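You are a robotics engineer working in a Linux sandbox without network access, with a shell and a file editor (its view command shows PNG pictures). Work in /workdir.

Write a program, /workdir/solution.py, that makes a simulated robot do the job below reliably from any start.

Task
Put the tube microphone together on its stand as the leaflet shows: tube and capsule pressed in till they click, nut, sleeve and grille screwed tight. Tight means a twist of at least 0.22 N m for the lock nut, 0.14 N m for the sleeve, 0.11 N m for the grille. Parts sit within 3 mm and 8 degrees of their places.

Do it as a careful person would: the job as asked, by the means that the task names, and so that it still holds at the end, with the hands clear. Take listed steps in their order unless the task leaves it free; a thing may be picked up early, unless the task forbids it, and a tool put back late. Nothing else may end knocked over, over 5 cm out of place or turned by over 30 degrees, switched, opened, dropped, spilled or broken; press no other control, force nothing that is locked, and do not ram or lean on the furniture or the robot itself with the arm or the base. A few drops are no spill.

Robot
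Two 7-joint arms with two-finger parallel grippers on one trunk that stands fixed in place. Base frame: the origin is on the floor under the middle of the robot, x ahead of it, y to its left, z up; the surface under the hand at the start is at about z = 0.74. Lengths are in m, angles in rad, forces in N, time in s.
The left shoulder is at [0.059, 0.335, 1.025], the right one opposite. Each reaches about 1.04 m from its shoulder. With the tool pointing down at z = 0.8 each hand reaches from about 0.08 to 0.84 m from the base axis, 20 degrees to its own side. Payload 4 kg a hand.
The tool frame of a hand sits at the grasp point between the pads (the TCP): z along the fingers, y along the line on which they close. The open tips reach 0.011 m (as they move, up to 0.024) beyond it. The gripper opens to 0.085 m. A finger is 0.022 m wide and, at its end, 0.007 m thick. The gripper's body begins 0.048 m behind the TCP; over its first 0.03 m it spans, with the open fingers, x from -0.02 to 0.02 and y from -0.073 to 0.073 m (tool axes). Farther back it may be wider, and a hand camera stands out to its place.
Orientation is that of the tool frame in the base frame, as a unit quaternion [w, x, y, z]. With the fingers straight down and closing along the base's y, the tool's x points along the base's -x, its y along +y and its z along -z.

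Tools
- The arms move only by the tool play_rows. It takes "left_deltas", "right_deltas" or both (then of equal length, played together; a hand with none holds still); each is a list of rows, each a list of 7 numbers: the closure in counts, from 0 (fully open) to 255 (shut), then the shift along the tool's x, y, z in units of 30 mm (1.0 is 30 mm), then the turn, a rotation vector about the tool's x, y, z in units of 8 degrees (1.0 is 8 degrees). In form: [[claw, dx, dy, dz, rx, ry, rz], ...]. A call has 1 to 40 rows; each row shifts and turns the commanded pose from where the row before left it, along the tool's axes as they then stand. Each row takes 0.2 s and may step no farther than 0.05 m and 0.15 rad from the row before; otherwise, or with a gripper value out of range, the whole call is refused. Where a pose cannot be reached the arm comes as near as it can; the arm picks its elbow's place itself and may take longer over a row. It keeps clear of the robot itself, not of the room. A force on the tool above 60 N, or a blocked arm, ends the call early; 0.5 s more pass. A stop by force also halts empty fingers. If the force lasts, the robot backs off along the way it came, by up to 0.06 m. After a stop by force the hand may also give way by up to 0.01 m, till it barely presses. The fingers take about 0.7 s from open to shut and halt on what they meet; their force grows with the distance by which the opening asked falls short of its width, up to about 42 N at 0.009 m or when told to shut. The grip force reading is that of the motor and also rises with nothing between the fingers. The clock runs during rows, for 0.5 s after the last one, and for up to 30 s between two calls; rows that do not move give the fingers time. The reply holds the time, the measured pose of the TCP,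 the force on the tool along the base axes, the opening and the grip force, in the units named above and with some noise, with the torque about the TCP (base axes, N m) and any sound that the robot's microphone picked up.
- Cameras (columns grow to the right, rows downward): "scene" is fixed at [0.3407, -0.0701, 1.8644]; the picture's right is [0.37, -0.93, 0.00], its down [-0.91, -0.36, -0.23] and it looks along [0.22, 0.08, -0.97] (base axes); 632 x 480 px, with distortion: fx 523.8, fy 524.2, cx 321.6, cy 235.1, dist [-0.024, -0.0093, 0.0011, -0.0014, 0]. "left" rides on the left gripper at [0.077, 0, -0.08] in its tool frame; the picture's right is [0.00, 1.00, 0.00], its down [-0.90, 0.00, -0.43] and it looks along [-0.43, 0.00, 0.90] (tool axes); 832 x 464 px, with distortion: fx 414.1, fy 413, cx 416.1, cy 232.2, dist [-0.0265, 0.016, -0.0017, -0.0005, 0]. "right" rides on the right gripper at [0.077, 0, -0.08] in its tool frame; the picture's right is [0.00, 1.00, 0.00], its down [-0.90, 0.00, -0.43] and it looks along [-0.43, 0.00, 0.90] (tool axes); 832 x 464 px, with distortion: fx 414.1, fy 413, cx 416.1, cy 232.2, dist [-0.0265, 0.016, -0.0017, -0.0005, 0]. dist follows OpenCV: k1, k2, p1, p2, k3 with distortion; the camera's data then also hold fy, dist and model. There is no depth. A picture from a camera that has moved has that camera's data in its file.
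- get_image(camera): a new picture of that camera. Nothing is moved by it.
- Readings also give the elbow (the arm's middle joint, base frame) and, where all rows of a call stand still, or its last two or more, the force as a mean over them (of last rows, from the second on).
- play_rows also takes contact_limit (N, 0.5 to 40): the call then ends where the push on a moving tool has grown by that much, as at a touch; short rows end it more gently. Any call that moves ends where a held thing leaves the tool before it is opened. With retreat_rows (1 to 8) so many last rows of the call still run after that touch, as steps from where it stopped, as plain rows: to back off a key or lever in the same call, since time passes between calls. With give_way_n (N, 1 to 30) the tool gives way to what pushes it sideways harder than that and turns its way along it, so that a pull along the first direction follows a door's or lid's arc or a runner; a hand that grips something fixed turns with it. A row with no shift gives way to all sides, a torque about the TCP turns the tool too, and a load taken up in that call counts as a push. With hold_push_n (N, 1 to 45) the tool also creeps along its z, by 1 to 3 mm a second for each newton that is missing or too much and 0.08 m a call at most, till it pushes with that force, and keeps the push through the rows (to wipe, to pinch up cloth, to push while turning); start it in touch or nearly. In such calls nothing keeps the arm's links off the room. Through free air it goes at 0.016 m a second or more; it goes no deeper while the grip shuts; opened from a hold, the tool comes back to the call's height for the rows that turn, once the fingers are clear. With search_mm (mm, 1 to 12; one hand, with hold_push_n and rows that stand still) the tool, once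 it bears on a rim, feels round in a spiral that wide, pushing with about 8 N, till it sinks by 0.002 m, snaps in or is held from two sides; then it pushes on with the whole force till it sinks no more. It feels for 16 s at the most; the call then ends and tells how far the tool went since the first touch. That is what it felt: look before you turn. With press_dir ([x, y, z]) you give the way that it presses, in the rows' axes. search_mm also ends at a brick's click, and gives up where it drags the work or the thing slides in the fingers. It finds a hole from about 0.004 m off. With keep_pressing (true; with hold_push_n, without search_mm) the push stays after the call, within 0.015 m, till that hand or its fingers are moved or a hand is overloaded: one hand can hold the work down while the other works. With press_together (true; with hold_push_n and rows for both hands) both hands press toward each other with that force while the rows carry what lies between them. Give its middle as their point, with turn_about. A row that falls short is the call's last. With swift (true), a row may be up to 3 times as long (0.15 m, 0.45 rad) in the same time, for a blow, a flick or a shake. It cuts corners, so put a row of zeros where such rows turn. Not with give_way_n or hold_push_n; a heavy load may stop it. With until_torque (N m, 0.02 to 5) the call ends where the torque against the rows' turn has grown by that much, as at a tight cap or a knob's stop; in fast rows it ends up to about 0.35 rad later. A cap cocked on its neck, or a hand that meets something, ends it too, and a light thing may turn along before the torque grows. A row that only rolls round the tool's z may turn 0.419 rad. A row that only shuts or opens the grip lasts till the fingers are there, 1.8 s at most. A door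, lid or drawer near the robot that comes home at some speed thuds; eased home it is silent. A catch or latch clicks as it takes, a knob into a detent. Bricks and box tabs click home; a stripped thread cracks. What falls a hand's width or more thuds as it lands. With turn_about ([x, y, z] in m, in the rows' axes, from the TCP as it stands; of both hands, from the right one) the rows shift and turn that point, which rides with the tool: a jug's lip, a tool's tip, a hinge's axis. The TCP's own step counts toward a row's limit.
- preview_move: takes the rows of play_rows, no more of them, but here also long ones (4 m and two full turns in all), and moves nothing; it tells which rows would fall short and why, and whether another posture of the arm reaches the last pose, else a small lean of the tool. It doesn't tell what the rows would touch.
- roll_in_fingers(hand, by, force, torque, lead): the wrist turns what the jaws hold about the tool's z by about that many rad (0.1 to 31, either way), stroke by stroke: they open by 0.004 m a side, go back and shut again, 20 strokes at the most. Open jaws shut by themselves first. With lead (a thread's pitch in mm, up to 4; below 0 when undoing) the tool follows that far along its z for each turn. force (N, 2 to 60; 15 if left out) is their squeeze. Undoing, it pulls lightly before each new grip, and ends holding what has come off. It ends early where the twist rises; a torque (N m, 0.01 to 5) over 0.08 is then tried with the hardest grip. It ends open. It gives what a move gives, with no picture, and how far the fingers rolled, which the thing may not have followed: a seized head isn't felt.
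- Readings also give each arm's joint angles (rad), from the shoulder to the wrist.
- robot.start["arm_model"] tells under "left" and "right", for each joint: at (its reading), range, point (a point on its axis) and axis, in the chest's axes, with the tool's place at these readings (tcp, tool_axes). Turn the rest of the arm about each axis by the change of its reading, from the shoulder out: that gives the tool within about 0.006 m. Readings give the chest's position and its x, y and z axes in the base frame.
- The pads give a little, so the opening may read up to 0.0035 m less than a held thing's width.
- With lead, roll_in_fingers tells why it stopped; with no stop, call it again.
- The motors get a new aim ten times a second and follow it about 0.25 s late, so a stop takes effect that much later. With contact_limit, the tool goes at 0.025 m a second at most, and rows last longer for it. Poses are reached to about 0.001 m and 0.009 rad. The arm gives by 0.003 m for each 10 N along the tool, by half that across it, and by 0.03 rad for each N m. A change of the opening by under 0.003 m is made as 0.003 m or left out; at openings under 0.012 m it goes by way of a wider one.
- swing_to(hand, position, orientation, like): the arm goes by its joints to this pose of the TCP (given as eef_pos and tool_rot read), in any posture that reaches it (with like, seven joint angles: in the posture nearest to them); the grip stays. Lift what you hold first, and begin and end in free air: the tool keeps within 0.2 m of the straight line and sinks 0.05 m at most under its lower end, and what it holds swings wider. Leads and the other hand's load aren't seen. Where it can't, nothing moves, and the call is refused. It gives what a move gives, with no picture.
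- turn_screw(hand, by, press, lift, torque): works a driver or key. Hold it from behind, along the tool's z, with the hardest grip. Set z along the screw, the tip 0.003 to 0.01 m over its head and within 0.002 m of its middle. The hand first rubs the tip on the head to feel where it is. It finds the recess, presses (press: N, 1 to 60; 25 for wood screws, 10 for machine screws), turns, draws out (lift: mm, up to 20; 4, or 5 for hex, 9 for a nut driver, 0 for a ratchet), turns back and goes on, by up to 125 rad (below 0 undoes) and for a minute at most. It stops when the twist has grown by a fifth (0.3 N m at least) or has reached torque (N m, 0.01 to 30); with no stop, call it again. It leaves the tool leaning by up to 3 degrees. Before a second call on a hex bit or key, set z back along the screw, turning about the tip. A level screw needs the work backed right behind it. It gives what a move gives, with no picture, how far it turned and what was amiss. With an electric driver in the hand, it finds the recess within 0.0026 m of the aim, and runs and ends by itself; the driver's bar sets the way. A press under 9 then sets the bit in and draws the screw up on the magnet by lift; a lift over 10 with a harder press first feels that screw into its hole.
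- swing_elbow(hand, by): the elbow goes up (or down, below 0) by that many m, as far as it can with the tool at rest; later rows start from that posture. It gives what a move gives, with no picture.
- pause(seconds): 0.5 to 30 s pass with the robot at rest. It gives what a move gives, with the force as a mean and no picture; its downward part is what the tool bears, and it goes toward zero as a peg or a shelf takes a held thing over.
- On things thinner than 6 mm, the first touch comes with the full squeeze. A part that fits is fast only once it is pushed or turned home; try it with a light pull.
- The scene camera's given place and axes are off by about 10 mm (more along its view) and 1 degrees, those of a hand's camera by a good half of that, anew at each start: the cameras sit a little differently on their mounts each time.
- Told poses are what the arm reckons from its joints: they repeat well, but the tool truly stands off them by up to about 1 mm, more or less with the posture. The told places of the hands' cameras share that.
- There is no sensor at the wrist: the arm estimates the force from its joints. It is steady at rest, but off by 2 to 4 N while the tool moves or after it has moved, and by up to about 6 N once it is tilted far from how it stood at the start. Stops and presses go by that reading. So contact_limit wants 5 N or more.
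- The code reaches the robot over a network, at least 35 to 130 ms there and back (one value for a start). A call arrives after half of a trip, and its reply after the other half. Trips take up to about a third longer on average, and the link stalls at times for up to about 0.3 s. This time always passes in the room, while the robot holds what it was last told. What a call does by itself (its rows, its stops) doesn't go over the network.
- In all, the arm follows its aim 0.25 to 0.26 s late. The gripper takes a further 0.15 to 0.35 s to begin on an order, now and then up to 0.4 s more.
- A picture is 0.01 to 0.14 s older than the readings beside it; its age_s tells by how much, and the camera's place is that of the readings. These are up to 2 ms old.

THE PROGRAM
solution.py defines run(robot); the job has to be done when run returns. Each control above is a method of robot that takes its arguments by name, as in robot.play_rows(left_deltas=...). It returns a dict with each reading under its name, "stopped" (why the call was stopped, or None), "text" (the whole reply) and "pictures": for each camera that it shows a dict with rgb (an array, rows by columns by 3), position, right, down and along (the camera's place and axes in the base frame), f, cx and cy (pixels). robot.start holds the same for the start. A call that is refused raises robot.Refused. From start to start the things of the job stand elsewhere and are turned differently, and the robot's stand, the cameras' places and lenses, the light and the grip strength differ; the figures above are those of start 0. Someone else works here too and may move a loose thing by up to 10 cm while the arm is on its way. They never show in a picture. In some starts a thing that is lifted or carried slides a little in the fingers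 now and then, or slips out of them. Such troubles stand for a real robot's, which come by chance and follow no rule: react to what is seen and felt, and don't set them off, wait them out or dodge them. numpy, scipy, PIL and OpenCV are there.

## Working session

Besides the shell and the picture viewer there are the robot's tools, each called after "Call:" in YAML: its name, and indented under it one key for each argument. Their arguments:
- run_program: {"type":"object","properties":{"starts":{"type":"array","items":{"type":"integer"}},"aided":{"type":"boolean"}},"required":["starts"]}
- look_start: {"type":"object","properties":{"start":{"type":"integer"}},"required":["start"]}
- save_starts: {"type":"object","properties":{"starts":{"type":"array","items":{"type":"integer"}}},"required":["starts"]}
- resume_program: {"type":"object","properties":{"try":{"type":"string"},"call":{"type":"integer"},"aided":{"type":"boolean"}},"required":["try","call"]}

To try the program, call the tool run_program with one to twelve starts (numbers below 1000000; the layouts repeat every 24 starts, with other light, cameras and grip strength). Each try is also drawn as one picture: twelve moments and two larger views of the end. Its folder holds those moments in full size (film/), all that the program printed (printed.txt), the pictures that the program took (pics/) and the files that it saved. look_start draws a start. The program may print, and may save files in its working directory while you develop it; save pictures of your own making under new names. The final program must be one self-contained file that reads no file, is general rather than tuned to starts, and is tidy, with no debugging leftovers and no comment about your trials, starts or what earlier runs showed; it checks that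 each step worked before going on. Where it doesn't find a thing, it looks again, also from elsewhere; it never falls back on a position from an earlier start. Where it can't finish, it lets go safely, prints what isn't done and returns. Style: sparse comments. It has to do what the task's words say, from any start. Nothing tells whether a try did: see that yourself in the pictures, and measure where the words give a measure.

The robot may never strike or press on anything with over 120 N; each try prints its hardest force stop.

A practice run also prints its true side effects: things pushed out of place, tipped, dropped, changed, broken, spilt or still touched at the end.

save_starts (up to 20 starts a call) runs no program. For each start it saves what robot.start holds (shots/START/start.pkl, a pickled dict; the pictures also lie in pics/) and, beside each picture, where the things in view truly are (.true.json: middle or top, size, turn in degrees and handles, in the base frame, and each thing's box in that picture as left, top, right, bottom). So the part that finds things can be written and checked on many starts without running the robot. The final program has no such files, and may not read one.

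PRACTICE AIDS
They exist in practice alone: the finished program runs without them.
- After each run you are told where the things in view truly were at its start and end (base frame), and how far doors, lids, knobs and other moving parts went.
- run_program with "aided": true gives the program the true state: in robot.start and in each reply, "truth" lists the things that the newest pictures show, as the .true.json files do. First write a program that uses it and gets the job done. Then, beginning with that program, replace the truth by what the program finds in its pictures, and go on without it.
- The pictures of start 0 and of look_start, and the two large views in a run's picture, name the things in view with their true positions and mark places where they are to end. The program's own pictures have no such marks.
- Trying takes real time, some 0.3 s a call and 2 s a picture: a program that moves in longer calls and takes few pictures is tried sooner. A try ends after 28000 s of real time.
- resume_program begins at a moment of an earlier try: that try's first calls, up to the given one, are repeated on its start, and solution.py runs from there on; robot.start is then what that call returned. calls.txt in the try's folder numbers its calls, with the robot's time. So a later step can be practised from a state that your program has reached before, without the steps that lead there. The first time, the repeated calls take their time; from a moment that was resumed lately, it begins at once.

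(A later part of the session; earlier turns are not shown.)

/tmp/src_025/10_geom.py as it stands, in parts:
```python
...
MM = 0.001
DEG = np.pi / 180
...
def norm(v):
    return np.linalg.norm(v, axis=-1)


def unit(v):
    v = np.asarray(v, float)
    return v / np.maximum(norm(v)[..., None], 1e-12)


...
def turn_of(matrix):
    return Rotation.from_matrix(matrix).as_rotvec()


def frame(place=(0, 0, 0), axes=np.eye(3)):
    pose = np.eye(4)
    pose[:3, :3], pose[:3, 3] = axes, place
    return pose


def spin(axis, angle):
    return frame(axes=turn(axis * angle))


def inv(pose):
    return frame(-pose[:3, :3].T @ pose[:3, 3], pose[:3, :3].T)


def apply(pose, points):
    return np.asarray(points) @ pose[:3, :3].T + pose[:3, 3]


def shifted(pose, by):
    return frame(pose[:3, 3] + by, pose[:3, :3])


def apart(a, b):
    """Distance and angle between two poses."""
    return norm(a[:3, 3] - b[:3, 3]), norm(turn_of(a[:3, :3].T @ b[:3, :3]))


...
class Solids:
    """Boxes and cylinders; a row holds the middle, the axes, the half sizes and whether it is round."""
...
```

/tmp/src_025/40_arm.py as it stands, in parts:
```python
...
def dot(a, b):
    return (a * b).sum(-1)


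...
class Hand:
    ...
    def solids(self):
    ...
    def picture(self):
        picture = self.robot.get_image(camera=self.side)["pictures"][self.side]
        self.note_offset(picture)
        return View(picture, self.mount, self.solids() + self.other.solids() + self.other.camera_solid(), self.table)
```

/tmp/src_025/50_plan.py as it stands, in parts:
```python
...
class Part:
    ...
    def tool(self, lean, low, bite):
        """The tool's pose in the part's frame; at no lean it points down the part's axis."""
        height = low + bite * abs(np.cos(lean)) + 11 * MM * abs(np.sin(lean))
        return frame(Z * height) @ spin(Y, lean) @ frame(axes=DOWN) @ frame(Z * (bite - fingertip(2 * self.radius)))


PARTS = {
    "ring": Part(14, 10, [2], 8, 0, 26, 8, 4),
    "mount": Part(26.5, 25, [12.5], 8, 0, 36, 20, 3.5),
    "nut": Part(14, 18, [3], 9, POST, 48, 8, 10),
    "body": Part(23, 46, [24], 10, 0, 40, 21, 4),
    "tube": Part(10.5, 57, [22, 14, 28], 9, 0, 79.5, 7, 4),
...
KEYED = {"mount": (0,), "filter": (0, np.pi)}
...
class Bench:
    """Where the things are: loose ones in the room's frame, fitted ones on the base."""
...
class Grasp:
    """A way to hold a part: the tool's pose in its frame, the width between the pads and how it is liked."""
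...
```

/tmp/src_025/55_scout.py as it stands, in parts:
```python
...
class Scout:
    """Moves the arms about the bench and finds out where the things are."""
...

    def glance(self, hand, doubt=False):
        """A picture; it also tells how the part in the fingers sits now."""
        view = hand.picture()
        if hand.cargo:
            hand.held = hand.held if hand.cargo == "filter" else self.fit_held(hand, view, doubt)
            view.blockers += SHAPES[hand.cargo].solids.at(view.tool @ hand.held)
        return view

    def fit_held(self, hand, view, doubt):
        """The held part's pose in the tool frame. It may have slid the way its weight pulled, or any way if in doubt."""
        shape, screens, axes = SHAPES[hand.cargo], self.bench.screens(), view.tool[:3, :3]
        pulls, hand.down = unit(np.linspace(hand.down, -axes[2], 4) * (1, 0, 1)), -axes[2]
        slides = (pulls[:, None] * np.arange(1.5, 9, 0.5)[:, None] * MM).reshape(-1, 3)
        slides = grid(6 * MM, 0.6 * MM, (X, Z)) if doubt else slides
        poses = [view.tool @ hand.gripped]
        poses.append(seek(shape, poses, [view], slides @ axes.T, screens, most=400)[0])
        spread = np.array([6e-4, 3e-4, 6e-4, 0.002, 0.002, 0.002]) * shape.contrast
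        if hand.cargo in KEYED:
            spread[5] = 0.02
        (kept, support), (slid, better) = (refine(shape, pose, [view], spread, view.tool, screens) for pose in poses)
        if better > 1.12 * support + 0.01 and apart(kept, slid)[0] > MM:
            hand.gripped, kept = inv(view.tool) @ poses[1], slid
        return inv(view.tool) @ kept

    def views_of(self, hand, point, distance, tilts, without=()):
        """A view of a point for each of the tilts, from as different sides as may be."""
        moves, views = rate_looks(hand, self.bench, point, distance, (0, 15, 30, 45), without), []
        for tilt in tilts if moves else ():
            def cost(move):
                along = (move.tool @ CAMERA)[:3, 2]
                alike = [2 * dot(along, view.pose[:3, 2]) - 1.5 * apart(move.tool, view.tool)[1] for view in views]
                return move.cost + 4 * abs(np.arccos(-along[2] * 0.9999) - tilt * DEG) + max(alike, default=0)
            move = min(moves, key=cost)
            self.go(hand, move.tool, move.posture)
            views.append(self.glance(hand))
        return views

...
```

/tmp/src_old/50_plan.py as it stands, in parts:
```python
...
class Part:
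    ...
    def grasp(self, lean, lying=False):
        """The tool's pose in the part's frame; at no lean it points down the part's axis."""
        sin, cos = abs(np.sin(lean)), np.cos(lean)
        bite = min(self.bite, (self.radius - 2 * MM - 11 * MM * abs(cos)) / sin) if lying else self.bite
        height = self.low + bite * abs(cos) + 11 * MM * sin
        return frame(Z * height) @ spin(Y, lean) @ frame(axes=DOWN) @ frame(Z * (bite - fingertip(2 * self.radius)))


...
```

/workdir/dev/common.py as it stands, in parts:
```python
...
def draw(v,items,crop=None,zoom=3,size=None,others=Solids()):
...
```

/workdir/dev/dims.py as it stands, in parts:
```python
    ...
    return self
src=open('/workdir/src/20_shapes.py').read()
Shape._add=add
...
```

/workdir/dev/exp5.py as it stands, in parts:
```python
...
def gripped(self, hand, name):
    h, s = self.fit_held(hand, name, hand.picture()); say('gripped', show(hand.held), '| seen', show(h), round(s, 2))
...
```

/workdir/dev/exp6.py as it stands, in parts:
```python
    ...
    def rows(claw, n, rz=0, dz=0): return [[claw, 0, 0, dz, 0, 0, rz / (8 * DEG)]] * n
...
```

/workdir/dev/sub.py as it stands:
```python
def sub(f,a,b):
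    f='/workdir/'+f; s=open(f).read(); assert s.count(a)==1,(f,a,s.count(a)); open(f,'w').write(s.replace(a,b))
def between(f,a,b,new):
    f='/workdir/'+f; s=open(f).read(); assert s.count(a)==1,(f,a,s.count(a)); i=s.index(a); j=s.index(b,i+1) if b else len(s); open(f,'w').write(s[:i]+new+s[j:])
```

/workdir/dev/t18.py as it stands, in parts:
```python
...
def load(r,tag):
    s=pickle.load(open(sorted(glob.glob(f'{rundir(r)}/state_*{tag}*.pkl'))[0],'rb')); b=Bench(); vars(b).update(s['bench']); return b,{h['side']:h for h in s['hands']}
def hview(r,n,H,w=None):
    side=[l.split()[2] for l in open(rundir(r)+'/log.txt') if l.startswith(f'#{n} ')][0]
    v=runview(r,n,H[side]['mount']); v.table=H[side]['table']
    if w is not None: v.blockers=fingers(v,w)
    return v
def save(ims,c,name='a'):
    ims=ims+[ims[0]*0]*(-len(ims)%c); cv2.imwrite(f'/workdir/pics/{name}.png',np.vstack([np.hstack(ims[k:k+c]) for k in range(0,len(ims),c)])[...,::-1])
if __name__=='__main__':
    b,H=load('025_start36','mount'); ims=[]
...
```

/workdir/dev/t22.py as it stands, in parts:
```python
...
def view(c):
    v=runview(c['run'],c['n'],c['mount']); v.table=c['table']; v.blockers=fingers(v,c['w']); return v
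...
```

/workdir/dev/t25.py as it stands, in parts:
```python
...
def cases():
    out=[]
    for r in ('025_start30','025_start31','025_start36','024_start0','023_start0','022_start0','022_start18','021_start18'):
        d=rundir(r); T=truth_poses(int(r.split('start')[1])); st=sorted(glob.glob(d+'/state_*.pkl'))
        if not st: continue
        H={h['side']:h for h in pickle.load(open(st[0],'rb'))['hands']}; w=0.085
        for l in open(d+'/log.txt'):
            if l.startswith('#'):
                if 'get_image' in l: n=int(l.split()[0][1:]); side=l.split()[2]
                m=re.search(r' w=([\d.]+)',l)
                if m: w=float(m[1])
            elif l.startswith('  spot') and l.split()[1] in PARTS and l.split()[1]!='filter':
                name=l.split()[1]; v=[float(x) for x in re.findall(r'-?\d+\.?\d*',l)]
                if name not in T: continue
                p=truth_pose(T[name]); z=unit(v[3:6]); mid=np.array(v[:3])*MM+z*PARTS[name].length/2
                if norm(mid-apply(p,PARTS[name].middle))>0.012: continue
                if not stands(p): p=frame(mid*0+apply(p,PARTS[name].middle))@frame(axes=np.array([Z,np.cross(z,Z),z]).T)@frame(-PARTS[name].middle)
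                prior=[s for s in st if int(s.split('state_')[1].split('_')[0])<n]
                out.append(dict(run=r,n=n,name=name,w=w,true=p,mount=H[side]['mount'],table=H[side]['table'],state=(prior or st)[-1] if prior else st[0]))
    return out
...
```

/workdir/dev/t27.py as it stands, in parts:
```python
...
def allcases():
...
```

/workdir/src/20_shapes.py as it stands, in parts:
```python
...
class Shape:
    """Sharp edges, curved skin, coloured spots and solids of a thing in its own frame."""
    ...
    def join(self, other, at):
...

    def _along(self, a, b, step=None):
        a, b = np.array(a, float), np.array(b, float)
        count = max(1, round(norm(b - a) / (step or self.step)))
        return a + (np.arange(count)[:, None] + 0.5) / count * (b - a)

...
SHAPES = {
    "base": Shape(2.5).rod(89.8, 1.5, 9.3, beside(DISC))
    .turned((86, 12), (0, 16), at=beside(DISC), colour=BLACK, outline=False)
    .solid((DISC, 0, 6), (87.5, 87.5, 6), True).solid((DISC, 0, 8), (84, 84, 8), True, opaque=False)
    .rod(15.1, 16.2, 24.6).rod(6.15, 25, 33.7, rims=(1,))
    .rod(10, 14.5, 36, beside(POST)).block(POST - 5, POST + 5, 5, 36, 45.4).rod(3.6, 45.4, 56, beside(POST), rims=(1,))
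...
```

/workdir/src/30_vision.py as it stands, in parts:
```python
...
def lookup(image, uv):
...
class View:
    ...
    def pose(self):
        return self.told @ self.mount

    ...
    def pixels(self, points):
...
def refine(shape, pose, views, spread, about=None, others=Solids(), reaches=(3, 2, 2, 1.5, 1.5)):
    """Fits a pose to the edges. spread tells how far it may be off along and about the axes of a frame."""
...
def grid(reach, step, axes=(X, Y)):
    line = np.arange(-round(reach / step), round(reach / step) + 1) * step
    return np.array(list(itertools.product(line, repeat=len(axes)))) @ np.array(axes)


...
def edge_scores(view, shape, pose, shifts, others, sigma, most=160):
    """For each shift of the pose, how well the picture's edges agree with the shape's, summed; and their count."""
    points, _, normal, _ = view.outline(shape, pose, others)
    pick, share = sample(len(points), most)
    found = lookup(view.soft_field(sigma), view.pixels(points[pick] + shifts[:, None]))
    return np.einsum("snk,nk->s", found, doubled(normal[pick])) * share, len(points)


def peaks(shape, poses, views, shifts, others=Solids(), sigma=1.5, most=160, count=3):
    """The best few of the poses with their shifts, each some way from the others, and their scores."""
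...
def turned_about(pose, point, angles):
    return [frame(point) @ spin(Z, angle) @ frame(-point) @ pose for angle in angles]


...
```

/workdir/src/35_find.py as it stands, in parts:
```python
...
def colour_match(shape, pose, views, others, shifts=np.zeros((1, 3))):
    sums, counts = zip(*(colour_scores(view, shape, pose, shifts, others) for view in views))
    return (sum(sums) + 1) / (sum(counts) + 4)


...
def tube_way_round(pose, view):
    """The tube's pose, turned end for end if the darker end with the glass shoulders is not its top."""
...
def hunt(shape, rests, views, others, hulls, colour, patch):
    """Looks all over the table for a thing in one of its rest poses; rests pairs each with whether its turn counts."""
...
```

```bash
cd /workdir/dev; python3 - <<'E'
from sub import *
between('src/35_find.py','def tube_way_round','def hunt(','''def tube_way_round(pose, view):
    """The lying tube's pose, shifted and turned end for end so that pins, plate and dome are where the view has them."""
    axis, middle = pose[:3, 2], apply(pose, Z * 26 * MM)
    sight = unit(view.pose[:3, 3] - middle)
    if abs(dot(sight, axis)) > 0.5:
        return pose
    along, across = np.arange(-24, 76.1, 0.5), np.arange(-12, 12.1, 0.5)
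    points = pose[:3, 3] + (along[:, None, None] * axis + across[:, None] * unit(np.cross(axis, sight))) * MM
    colours = np.log(lookup(view.rgb, view.pixels(points)) + 4)
    grey, core = colours.mean(2), abs(across) <= 5
    streaks = cv2.GaussianBlur(grey, (0, 0), sigmaX=0.5, sigmaY=3)
    streaks = abs(np.roll(streaks, 2, 1) + np.roll(streaks, -2, 1) - 2 * streaks)
    lines = sum(abs(np.gradient(np.gradient(grey, axis=k), axis=k)) for k in (0, 1))
    blue, light = np.median((colours[..., 2] - colours[..., 0])[:, core], 1), np.percentile(grey[:, core], 30, axis=1)
    pins, glass = np.log(np.median(streaks[:, core], 1) + 0.004), np.log(lines[:, abs(abs(across) - 8.8) < 1.8].mean(1) + 1e-4)
    # Each cue is greater over the first stretch of the tube than over the second (mm from the ends of the pins).
    cues = ((6 * blue, (1, 9), (-9, -1)), (6 * blue, (43, 51), (54, 62)), (light, (8, 13.5), (15.5, 21)),
            (light, (52.5, 56), (46, 51)), (light, (39.5, 44), (33, 38)), (light, (1, 13), (46, 51)),
            (0.4 * pins, (1, 9), (-9, -2)), (0.7 * glass, (46, 52), (1, 7)))

    def likeness(guess):
        way, shift = guess
        at = along[::way] - shift
        return sum(cue[(at >= a) & (at <= b)].mean() - cue[(at >= c) & (at <= d)].mean() for cue, (a, b), (c, d) in cues)

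    way, shift = max(itertools.product((1, -1), np.arange(-11, 11.1, 0.5)), key=likeness)
    return turned_about(pose, middle, [np.pi * (way < 0)])[0] @ frame(Z * shift * MM)


''')
E
cat > t30.py <<'E'
from t27 import *
bad=0
for n,v,p in allcases():
    out=[]
    for flip in (0,1):
        for dz,dy,a in ((0,0,0),(6,1,3),(-6,-1,-3)):
            m=apply(p,Z*.026); q=turned_about(p,m,[flip*np.pi+a*DEG])[0]; q=shifted(q,p[:3,2]*dz*MM+np.cross(Z,p[:3,2])*dy*MM)
            r=tube_way_round(q,v); out.append(dot(r[:3,3]-p[:3,3],p[:3,2])/MM if dot(r[:3,2],p[:3,2])>0 else 99)
    if max(np.abs(out))>2.6: print(n,np.round(out,1))
E
python3 t30.py
cat > t31.py <<'E'
from t22 import *
S=SHAPES['tube']
for c in C:
    if c['name']!='tube' or 'g' not in c: continue
    v=view(c); g=c['g']; out=[]
    for h in (g,g@frame(Z*.052)@spin(X,np.pi)):
        P_=peaks(S,[v.tool@h],[v],grid(8*MM,.7*MM,[(v.tool@h)[:3,2]]),most=400)
        out.append(max(refine(S,p,[v],(6e-4,3e-4,6e-4,.002,.02,.002),v.tool)[1] for p,_ in P_)); out.append(colour_match(S,P_[0][0],[v],Solids())[0])
    print(c['run'],c['n'],c['key'],np.round(out,2),round(out[2]/out[0],2))
E
python3 t31.py
```

```text
104 [-6.  -4.9 -6.  -6.  -4.9 -6. ]
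105 [-2.5 -2.5 -3.  -2.5 -2.5 -3. ]
107 [-4. -4. -4. -4. -4. -4.]
108 [ 0.  6. -6. 99. 99. 99.]
109 [-4.  -4.4 -4.  -4.  -4.4 -4. ]
115 [-3.5 -3.5 -3.5 -3.5 -3.5 -3.5]
122 [ 0.  6. -6. 99. 99. 99.]
025_start30 255 (75, 0) [0.7  0.86 0.39 0.93] 0.55
025_start30 258 (75, 0) [0.58 0.89 0.31 0.93] 0.54
025_start30 260 (75, 0) [0.47 0.87 0.21 0.92] 0.45
025_start30 262 (75, 0) [0.56 0.88 0.32 0.9 ] 0.57
025_start31 219 ('ends', -1) [0.25 0.74 0.2  0.73] 0.79
025_start31 222 ('ends', -1) [0.27 0.87 0.21 0.85] 0.79
025_start31 238 (75, 0) [0.31 0.93 0.31 0.91] 1.02
025_start31 241 (75, 0) [0.31 0.92 0.36 0.9 ] 1.18
025_start31 243 (75, 0) [0.28 0.94 0.35 0.93] 1.28
025_start31 245 (75, 0) [0.3  0.92 0.33 0.89] 1.1
025_start31 299 (60, 0) [0.35 0.81 0.39 0.87] 1.12
025_start31 303 (60, 0) [0.27 0.94 0.32 0.87] 1.18
025_start31 305 (60, 0) [0.39 0.95 0.4  0.88] 1.01
025_start31 307 (60, 0) [0.31 0.92 0.36 0.88] 1.15
023_start0 222 (75, 0) [0.69 0.78 0.37 0.92] 0.54
023_start0 226 (75, 0) [0.41 0.83 0.25 0.87] 0.62
023_start0 230 (75, 0) [0.44 0.92 0.32 0.93] 0.73
023_start0 232 (75, 0) [0.53 0.8  0.26 0.86] 0.5
022_start18 351 (-75, 1) [0.13 0.36 0.14 0.48] 1.09
022_start18 353 (-75, 1) [0.15 0.45 0.16 0.39] 1.05
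022_start18 355 (-75, 1) [0.17 0.36 0.24 0.56] 1.38
022_start18 414 (75, 0) [0.38 0.85 0.23 0.93] 0.61
022_start18 416 (75, 0) [0.26 0.9  0.17 0.91] 0.65
022_start18 418 (75, 0) [0.36 0.83 0.24 0.89] 0.67
```

```bash
cd /workdir/dev; for r in 025_start30 024_start0 023_start0 022_start0 022_start18; do echo $r; awk '/== filter/{f=1} f' ../runs/$r/log.txt | grep -E "get_image|plan|lowered|search_mm|spot f|seated" | cut -c1-60 | tr '\n' ';' | sed 's/get_image //g; s/  */ /g' | cut -c1-700; echo; done; cat t17.py
```

```text
025_start30
 plan filter 1.0 left (75, 0) direct open 36 2s;#500 left; spot filter in holder True 0.44; plan filter -0.1 left (75, 0) direct open 36 0s;#502 left; spot filter in holder True 0.43;#508 left;#510 left;#512 left; lowered filter 12.0;#519 left; seated filter [0.8 0.3 0.4] z=[-0.004 0.008 1. ] hx=-0;

024_start0
 plan filter 0.9 left (75, 0) direct open 36 1s;#503 left; spot filter in holder True 0.59; plan filter 0.1 left (75, 0) direct open 36 0s;#505 left; spot filter in holder True 0.56;#514 left;#516 left;#518 left; lowered filter 22.2;#521 left; lowered filter 22.2;#523 play_rows 3 rows claw 255 sum [0. 0. 0. 0. 0. 0.] hold_;#527 left; seated filter [-0.2 -0.1 -0.2] z=[-0.006 -0.003 1. ] hx;

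023_start0
 plan filter 0.9 left (75, 0) direct open 36 1s;#987 left; spot filter in holder True 0.57; plan filter 0.1 left (75, 0) direct open 36 0s;#989 left; spot filter in holder True 0.54;#998 left;#1000 left;#1004 left; lowered filter 15.8;#1010 left; seated filter [-0.2 0.2 4.7] z=[-0.007 -0.003 1. ] hx;#1012 left;#1018 left; seated filter [-0.9 -0.2 3.9] z=[-0.003 -0.005 1. ] hx; seated filter [-0.8 -0. 4.2] z=[-0.007 -0.009 1. ] hx; plan filter 0.9 left (75, 0) direct open 36 1s;#1026 left; spot filter [701.3 92.1 761.2] z=[-0.007 0.015 1. ] h; plan filter -0.3 left (75, 0) direct open 36 0s;#1028 left; spot filter [701. 93. 762.2] z=[-0.005 0.013 1. ] h;#1034 left;#1036 left;#1038 left; lower

022_start0

022_start18
 plan filter 0.9 left (-75, 0) direct open 36 2s;#629 left; spot filter [ 639.6 -168.6 742.9] z=[-0.005 -0.006 1. ; plan filter 0.4 left (-75, 0) direct open 36 1s;#631 left; spot filter [ 640.2 -167.9 743. ] z=[-0.012 -0.011 1. ;#638 left;#641 left;#643 left; lowered filter 22.3;#646 left; lowered filter 22.3;#648 play_rows 3 rows claw 255 sum [0. 0. 0. 0. 0. 0.] hold_;#653 left;#656 left;#658 left; lowered filter 21.4;#661 left; lowered filter 21.4;#663 play_rows 3 rows claw 255 sum [0. 0. 0. 0. 0. 0.] hold_;#667 left;#670 left;#672 left; lowered filter 22.3;#675 left; lowered filter 22.2;#677 play_rows 3 rows claw 255 sum [0. 0. 0. 0. 0. 0.] hold_;#680 left; seated filter [ 0.6 -0.2 7.3] 

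from common import *
s=pickle.load(open('/workdir/runs/023_start0/state_1081_filter.pkl','rb'))
b=Bench(); vars(b).update(s['bench']); H=s['hands'][0]; print(H['side'], show(b.poses['base']))
pose0=b.poses['base']; fp=b.poses.pop('filter')
held=inv(PARTS['filter'].tool(75*DEG,PARTS['filter'].lows[0],PARTS['filter'].bite))
def fingers(v,w):
    half,tip=w/2,fingertip(w)
    hand=Solids.one(frame((0,0,-0.063)),(0.02,half/2+0.052,0.015))
    for side in (1,-1):
        hand += Solids.one(frame((0, side * (half + 0.0035), tip - 0.0188)), (0.011, 0.0035, 0.0188))
        hand += Solids.one(frame((0, side * (half + 0.008), tip - 0.027)), (0.008, 0.007, 0.014))
        hand += Solids.one(frame((0, side * (half + 0.018), tip - 0.052)), (0.016, 0.019, 0.014))
    return hand.at(v.tool)
ims=[]
for n in (998,1000,1004,1092,1094,1109,1111,1104):
    v=runview('023',n,H['mount']); v.table=H['table']; v.blockers=fingers(v,0.0125)+SHAPES['filter'].solids.at(v.tool@held)
    shape,scr=b.shape('base'),b.screens('base')
    spread=(1e-3,1e-3,3e-4,1e-4,1e-4,0.006)
    p1,s1=refine(shape,pose0,[v],spread,None,scr,(4,3,2,2,1.5,1.5))
    p2,s2=refine(shape,seek(shape,[pose0],[v],grid(6*MM,MM),scr,2)[0],[v],spread,None,scr,(4,3,2,2,1.5,1.5))
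    far=[refine(shape,shifted(pose0,np.array([np.cos(a),np.sin(a),0])*0.04),[v],spread,None,scr,(4,3,2,2,1.5,1.5))[1] for a in ROUND[::4]]
    print(n,len(v.outline(shape,pose0,scr)[0]),'stay',((p1-pose0)[:3,3]/MM).round(1),round(s1,2),'seek',((p2-pose0)[:3,3]/MM).round(1),round(s2,2),'far',np.round(far,2),'col',colour_match(shape,p1,[v],scr))
    ims.append(draw(v,[(shape,p1)],crop=np.array([0,0,832,464]),zoom=0.75,others=scr))
cv2.imwrite('/workdir/pics/a.png',np.vstack([np.hstack(ims[k:k+2]) for k in (0,2,4,6)])[...,::-1])
```

```bash
cd /workdir/dev; cat > t32.py <<'E'
from t18 import *
S=SHAPES['filter']; F=PARTS['filter']
CASES=[('025_start30',n,75) for n in (508,510,512)]+[('024_start0',n,75) for n in (514,516,518,521)]+[('023_start0',n,75) for n in (998,1000,1004,1034,1038)]+[('022_start18',n,-75) for n in (638,641,643,653,658,667,672)]
def case(r,n,lean):
    b,H=load(r,'filter'); v=hview(r,n,H,0.0125); g=inv(F.tool(lean*DEG,F.lows[0],F.bite))
    g=max((g@spin(Z,a*DEG) for a in range(0,180,5)),key=lambda h:edge_scores(v,S,v.tool@h,np.zeros((1,3)),Solids(),4)[0][0]/(edge_scores(v,S,v.tool@h,np.zeros((1,3)),Solids(),4)[1]+30))
    return v,g,b
if __name__=='__main__':
  ims=[]
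  for r,n,lean in CASES:
    v,g,b=case(r,n,lean)
    if n in (508,512,514,518,638,643): ims.append(draw(v,[(S,v.tool@g)],crop=np.array([0,0,832,464]),zoom=0.75))
  save(ims,3)
E
python3 t32.py
```

```text
(no output)
```

View /workdir/pics/a.png

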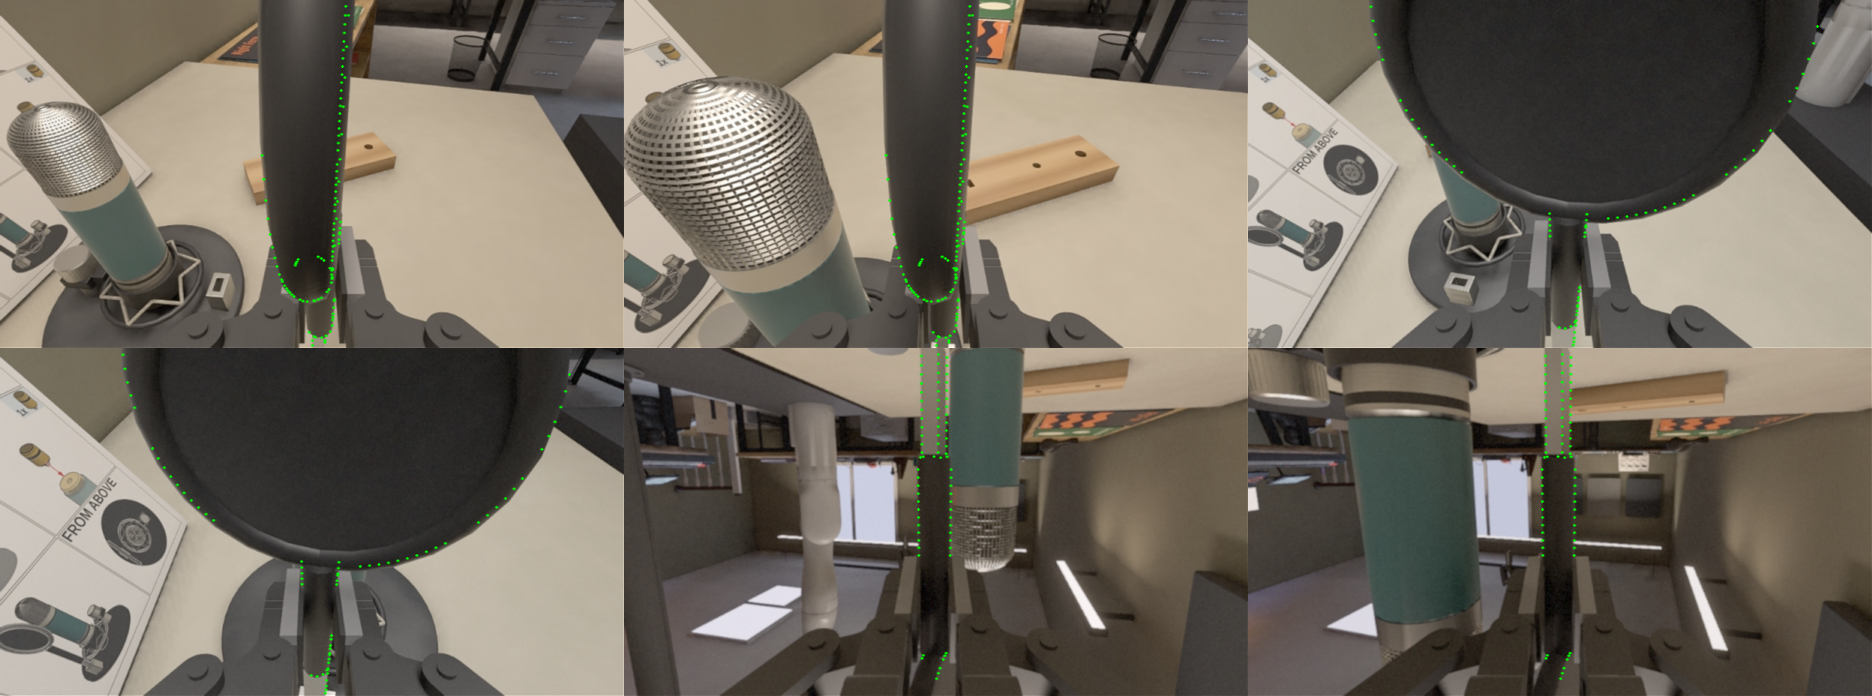

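```bash
cd /workdir/dev; python3 - <<'E'
from sub import *
between('src/55_scout.py','    def glance(','    def views_of','''    def glance(self, hand, doubt=False):
        """A picture; it also tells how the part in the fingers sits now."""
        view = hand.picture()
        if hand.cargo:
            hand.held = self.fit_held(hand, view, doubt)
            view.blockers += SHAPES[hand.cargo].solids.at(view.tool @ hand.held)
        return view

    def fit_held(self, hand, view, doubt):
        """The held part's pose in the tool frame. It may have slid and turned between the pads, far if it was pushed."""
        name, screens, was = hand.cargo, self.bench.screens(), view.tool @ hand.gripped
        shape = SHAPES[name].squeezed(hand.gripped[1, :3], hand.width / hand.grasp.width if name == "ring" else 1)
        pitches, rolls = grid(21 if doubt else 6, 3, [[DEG]]), grid(6 * (name in KEYED), 3, [[DEG]])
        poses = [view.tool @ spin(Y, pitch) @ hand.gripped @ spin(Z, roll) for pitch in pitches for roll in rolls]
        spread = np.array([6e-4, 3e-4, 6e-4, 0.002, 0.002, 0.002]) * shape.contrast
        kept, support = refine(shape, was, [view], spread, view.tool, screens)
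        spread[3:] += 0.02 * (Y + abs(hand.gripped[:3, 2]) * (name in KEYED))
        least = 1.1 * support + 0.015
        for pose, _ in peaks(shape, poses, [view], grid(6 * MM, 0.6 * MM, view.tool[:3, [0, 2]].T), screens, most=300):
            pose, support = refine(shape, pose, [view], spread, view.tool, screens)
            off, askew = apart(inv(view.tool) @ pose @ inv(hand.gripped), np.eye(4))
            support /= 1 + (off / 0.03 + askew) / (1 + 2 * doubt)
            if support > least:
                kept, least, was = pose, support, None
        hand.gripped = inv(view.tool) @ kept if was is None else hand.gripped
        return inv(view.tool) @ kept

''')
sub('src/20_shapes.py','''    def _along(self''','''    def squeezed(self, way, share):
        """The shape pressed together along a direction."""
        shape, change = Shape(self.step, self.contrast), np.eye(3) - (1 - min(share, 1)) * np.outer(way, way)
        shape.edges, shape.skin = (np.c_[rows[:, :3] @ change, rows[:, 3:]] for rows in (self.edges, self.skin))
        shape.solids = self.solids
        return shape

    def _along(self''')
E
cat > t33.py <<'E'
from t22 import *
import t32
class J:
    bench=Bench()
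class H_: pass
def foot(h,g): 
    d=(inv(g)@h)[:3,3]/MM; return d
rng=np.random.default_rng(1)
def test(tag,name,v,g,w,doubt=False):
    out=[]
    for k in range(4):
        h=H_(); h.cargo=name; h.width=w; h.grasp=Grasp(None,2*PARTS[name].radius,0,0)
        a=rng.uniform(0,6.3); fake=np.eye(4) if k==0 else frame(np.array([np.cos(a),0,np.sin(a)])*rng.uniform(1,4)*MM)@spin(Y,rng.uniform(-6,6)*DEG)
        h.gripped=fake@g@spin(Z,rng.uniform(-5,5)*DEG*(k>0)); t=time.time()
        r=Scout.fit_held(J,h,v,doubt); d=foot(r,g); out.append(f'{norm(d[:2]):4.1f} {d[2]:+4.1f} {turn_of(r[:3,:3]@g[:3,:3].T)[1]/DEG:+4.1f}'+('*' if k==0 and h.gripped is not None and apart(h.gripped,g)[0]>1e-6 else ' '))
    print(tag,name,' | '.join(out),f'{time.time()-t:.1f}s',flush=True)
if 'filter' in sys.argv:
    for r,n,lean in t32.CASES:
        v,g,b=t32.case(r,n,lean); g=inv(v.tool)@refine(SHAPES['filter'],v.tool@g,[v],(1e-5,1e-5,1e-5,1e-5,1e-5,0.05),v.tool@g)[0]; test(f'{r} {n}','filter',v,g,0.0125)
seen=set()
for c in C:
    if c['name'] in sys.argv and 'g' in c and (c['run'],c['ep'],c['n']%2) not in seen:
        seen.add((c['run'],c['ep'],c['n']%2)); test(f"{c['run']} {c['n']} {c['key']}",c['name'],view(c),c['g'],c['w'])
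E
python3 t22.py ring mount sleeve grille > /dev/null; python3 t33.py filter ring nut
```

```text
025_start30 508 filter  0.3 +0.2 +0.0  |  0.3 +1.9 +0.8  |  0.4 +1.8 +0.6  |  2.3 +7.2 +0.7  0.1s
025_start30 510 filter  0.3 +0.1 +0.0  |  3.3 +2.8 -0.6  |  5.7 -3.5 +5.8  |  1.3 +3.5 +0.3  0.1s
025_start30 512 filter  0.4 +0.1 +0.0  |  3.1 -1.2 -1.2  |  0.5 +2.1 +0.4  |  2.7 +2.6 +1.5  0.1s
024_start0 514 filter  0.4 -1.1 +0.4* |  0.6 -1.6 +0.4  |  1.2 -1.5 -0.3  |  3.2 -0.7 -0.8  0.1s
024_start0 516 filter  0.9 -2.0 +0.5* |  0.6 -1.7 +0.5  |  0.5 -1.5 +0.4  |  0.5 -1.5 +0.4  0.1s
024_start0 518 filter  0.4 -1.4 +0.4* |  0.7 -1.9 +0.5  |  0.4 -1.1 +0.5  |  0.5 -1.4 +0.4  0.1s
024_start0 521 filter  0.4 -1.2 +0.4* |  2.5 -2.0 +1.1  |  5.6 -2.8 +2.2  |  2.8 -0.6 -0.7  0.1s
023_start0 998 filter  0.9 -1.5 -0.2* |  3.4 -0.8 -0.8  |  6.2 +0.1 -1.9  |  0.7 -1.2 +0.2  0.1s
023_start0 1000 filter  0.8 -1.1 +0.2* |  0.8 -0.8 +0.3  |  4.9 -0.0 -1.2  |  2.3 -0.6 -0.3  0.1s
023_start0 1004 filter  0.9 -1.0 +0.2* |  0.5 -1.6 +0.3  |  0.7 -1.1 +0.2  |  2.5 -0.7 -0.4  0.1s
023_start0 1034 filter  0.3 -0.4 -0.1  |  0.4 -0.8 -0.2  |  0.5 +0.2 +0.0  |  5.1 +0.3 -2.0  0.1s
023_start0 1038 filter  0.3 -0.3 -0.1  |  0.4 -0.5 -0.2  |  4.0 +0.2 -1.6  |  3.3 +0.1 -1.3  0.1s
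022_start18 638 filter  1.4 -0.7 -0.5* |  7.2 -0.2 -4.6  |  3.6 -0.4 -2.3  |  1.5 -0.9 +2.5  0.1s
022_start18 641 filter  0.6 -0.8 -0.4* |  1.3 -0.9 +0.5  |  0.3 -0.4 -2.5  |  3.7 -0.7 -2.0  0.1s
022_start18 643 filter  3.6 -1.0 +2.8* |  2.3 -0.6 -1.9  |  2.6 -1.8 -2.1  |  4.0 -0.9 +2.8  0.1s
022_start18 653 filter  0.0 -0.1 +0.0  |  0.7 +3.2 +0.4  |  3.6 -1.7 +2.1  |  9.4 -1.5 -4.1  0.1s
022_start18 658 filter  0.3 -0.1 -0.0  |  6.4 -3.5 -4.6  |  3.8 -3.9 +1.8  |  4.6 -3.6 -3.4  0.1s
022_start18 667 filter  0.1 -0.0 +0.0  |  7.9 -5.8 -5.0  |  2.1 -3.2 +3.0  |  0.5 -4.7 +1.0  0.1s
022_start18 672 filter  0.2 -0.0 -0.0  |  0.6 -3.0 +0.6  |  1.3 -6.0 +0.1  |  1.7 -5.4 +1.1  0.1s
025_start30 43 (-10, 0) ring  0.1 +0.0 -0.0  |  1.7 -1.4 -1.8  |  0.8 -0.7 -1.3  |  1.6 -1.3 -1.8  0.0s
025_start30 103 (-20, 0) nut  0.3 +0.3 +0.0  |  0.9 +0.6 +0.6  |  1.3 +0.8 +0.5  |  0.7 +0.5 +0.5  0.0s
025_start31 71 (10, 0) ring  0.1 -0.0 -0.0  |  0.6 -0.6 -2.1  |  0.9 -1.2 -2.4  |  0.5 -0.6 -1.1  0.0s
025_start31 125 (0, 0) nut  1.2 +0.8 +1.5* |  1.2 +0.8 +1.3  |  1.3 +0.9 +1.4  |  1.1 +0.7 +1.4  0.0s
025_start36 45 (-20, 0) ring  2.4 +1.6 -0.3* |  0.3 -0.1 -1.6  |  0.7 -0.4 -2.7  |  1.6 +1.1 -0.5  0.0s
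023_start0 54 (10, 0) ring  0.4 +0.0 -0.0  |  0.5 +0.2 -1.0  |  0.2 -0.4 -0.1  |  0.1 -0.2 -2.3  0.0s
023_start0 97 (10, 0) nut  0.0 +0.7 +0.0  |  0.4 +2.4 -4.3  |  0.4 +1.3 +0.5  |  0.4 +1.2 +0.8  0.0s
023_start0 102 (10, 0) nut  0.2 +0.1 +1.7* |  0.1 +0.1 +1.6  |  0.2 +0.2 +1.5  |  1.0 +2.3 +1.0  0.0s
022_start18 104 (35, 0) ring  0.5 -0.0 +0.0  |  1.1 -3.2 +3.7  |  0.6 -1.6 -1.4  |  0.6 -0.9 -0.3  0.0s
022_start18 150 (0, 0) nut  0.1 +0.9 -0.0  |  0.3 +1.3 +0.3  |  0.1 +1.0 -0.0  |  0.2 +1.1 +0.1  0.0s
```

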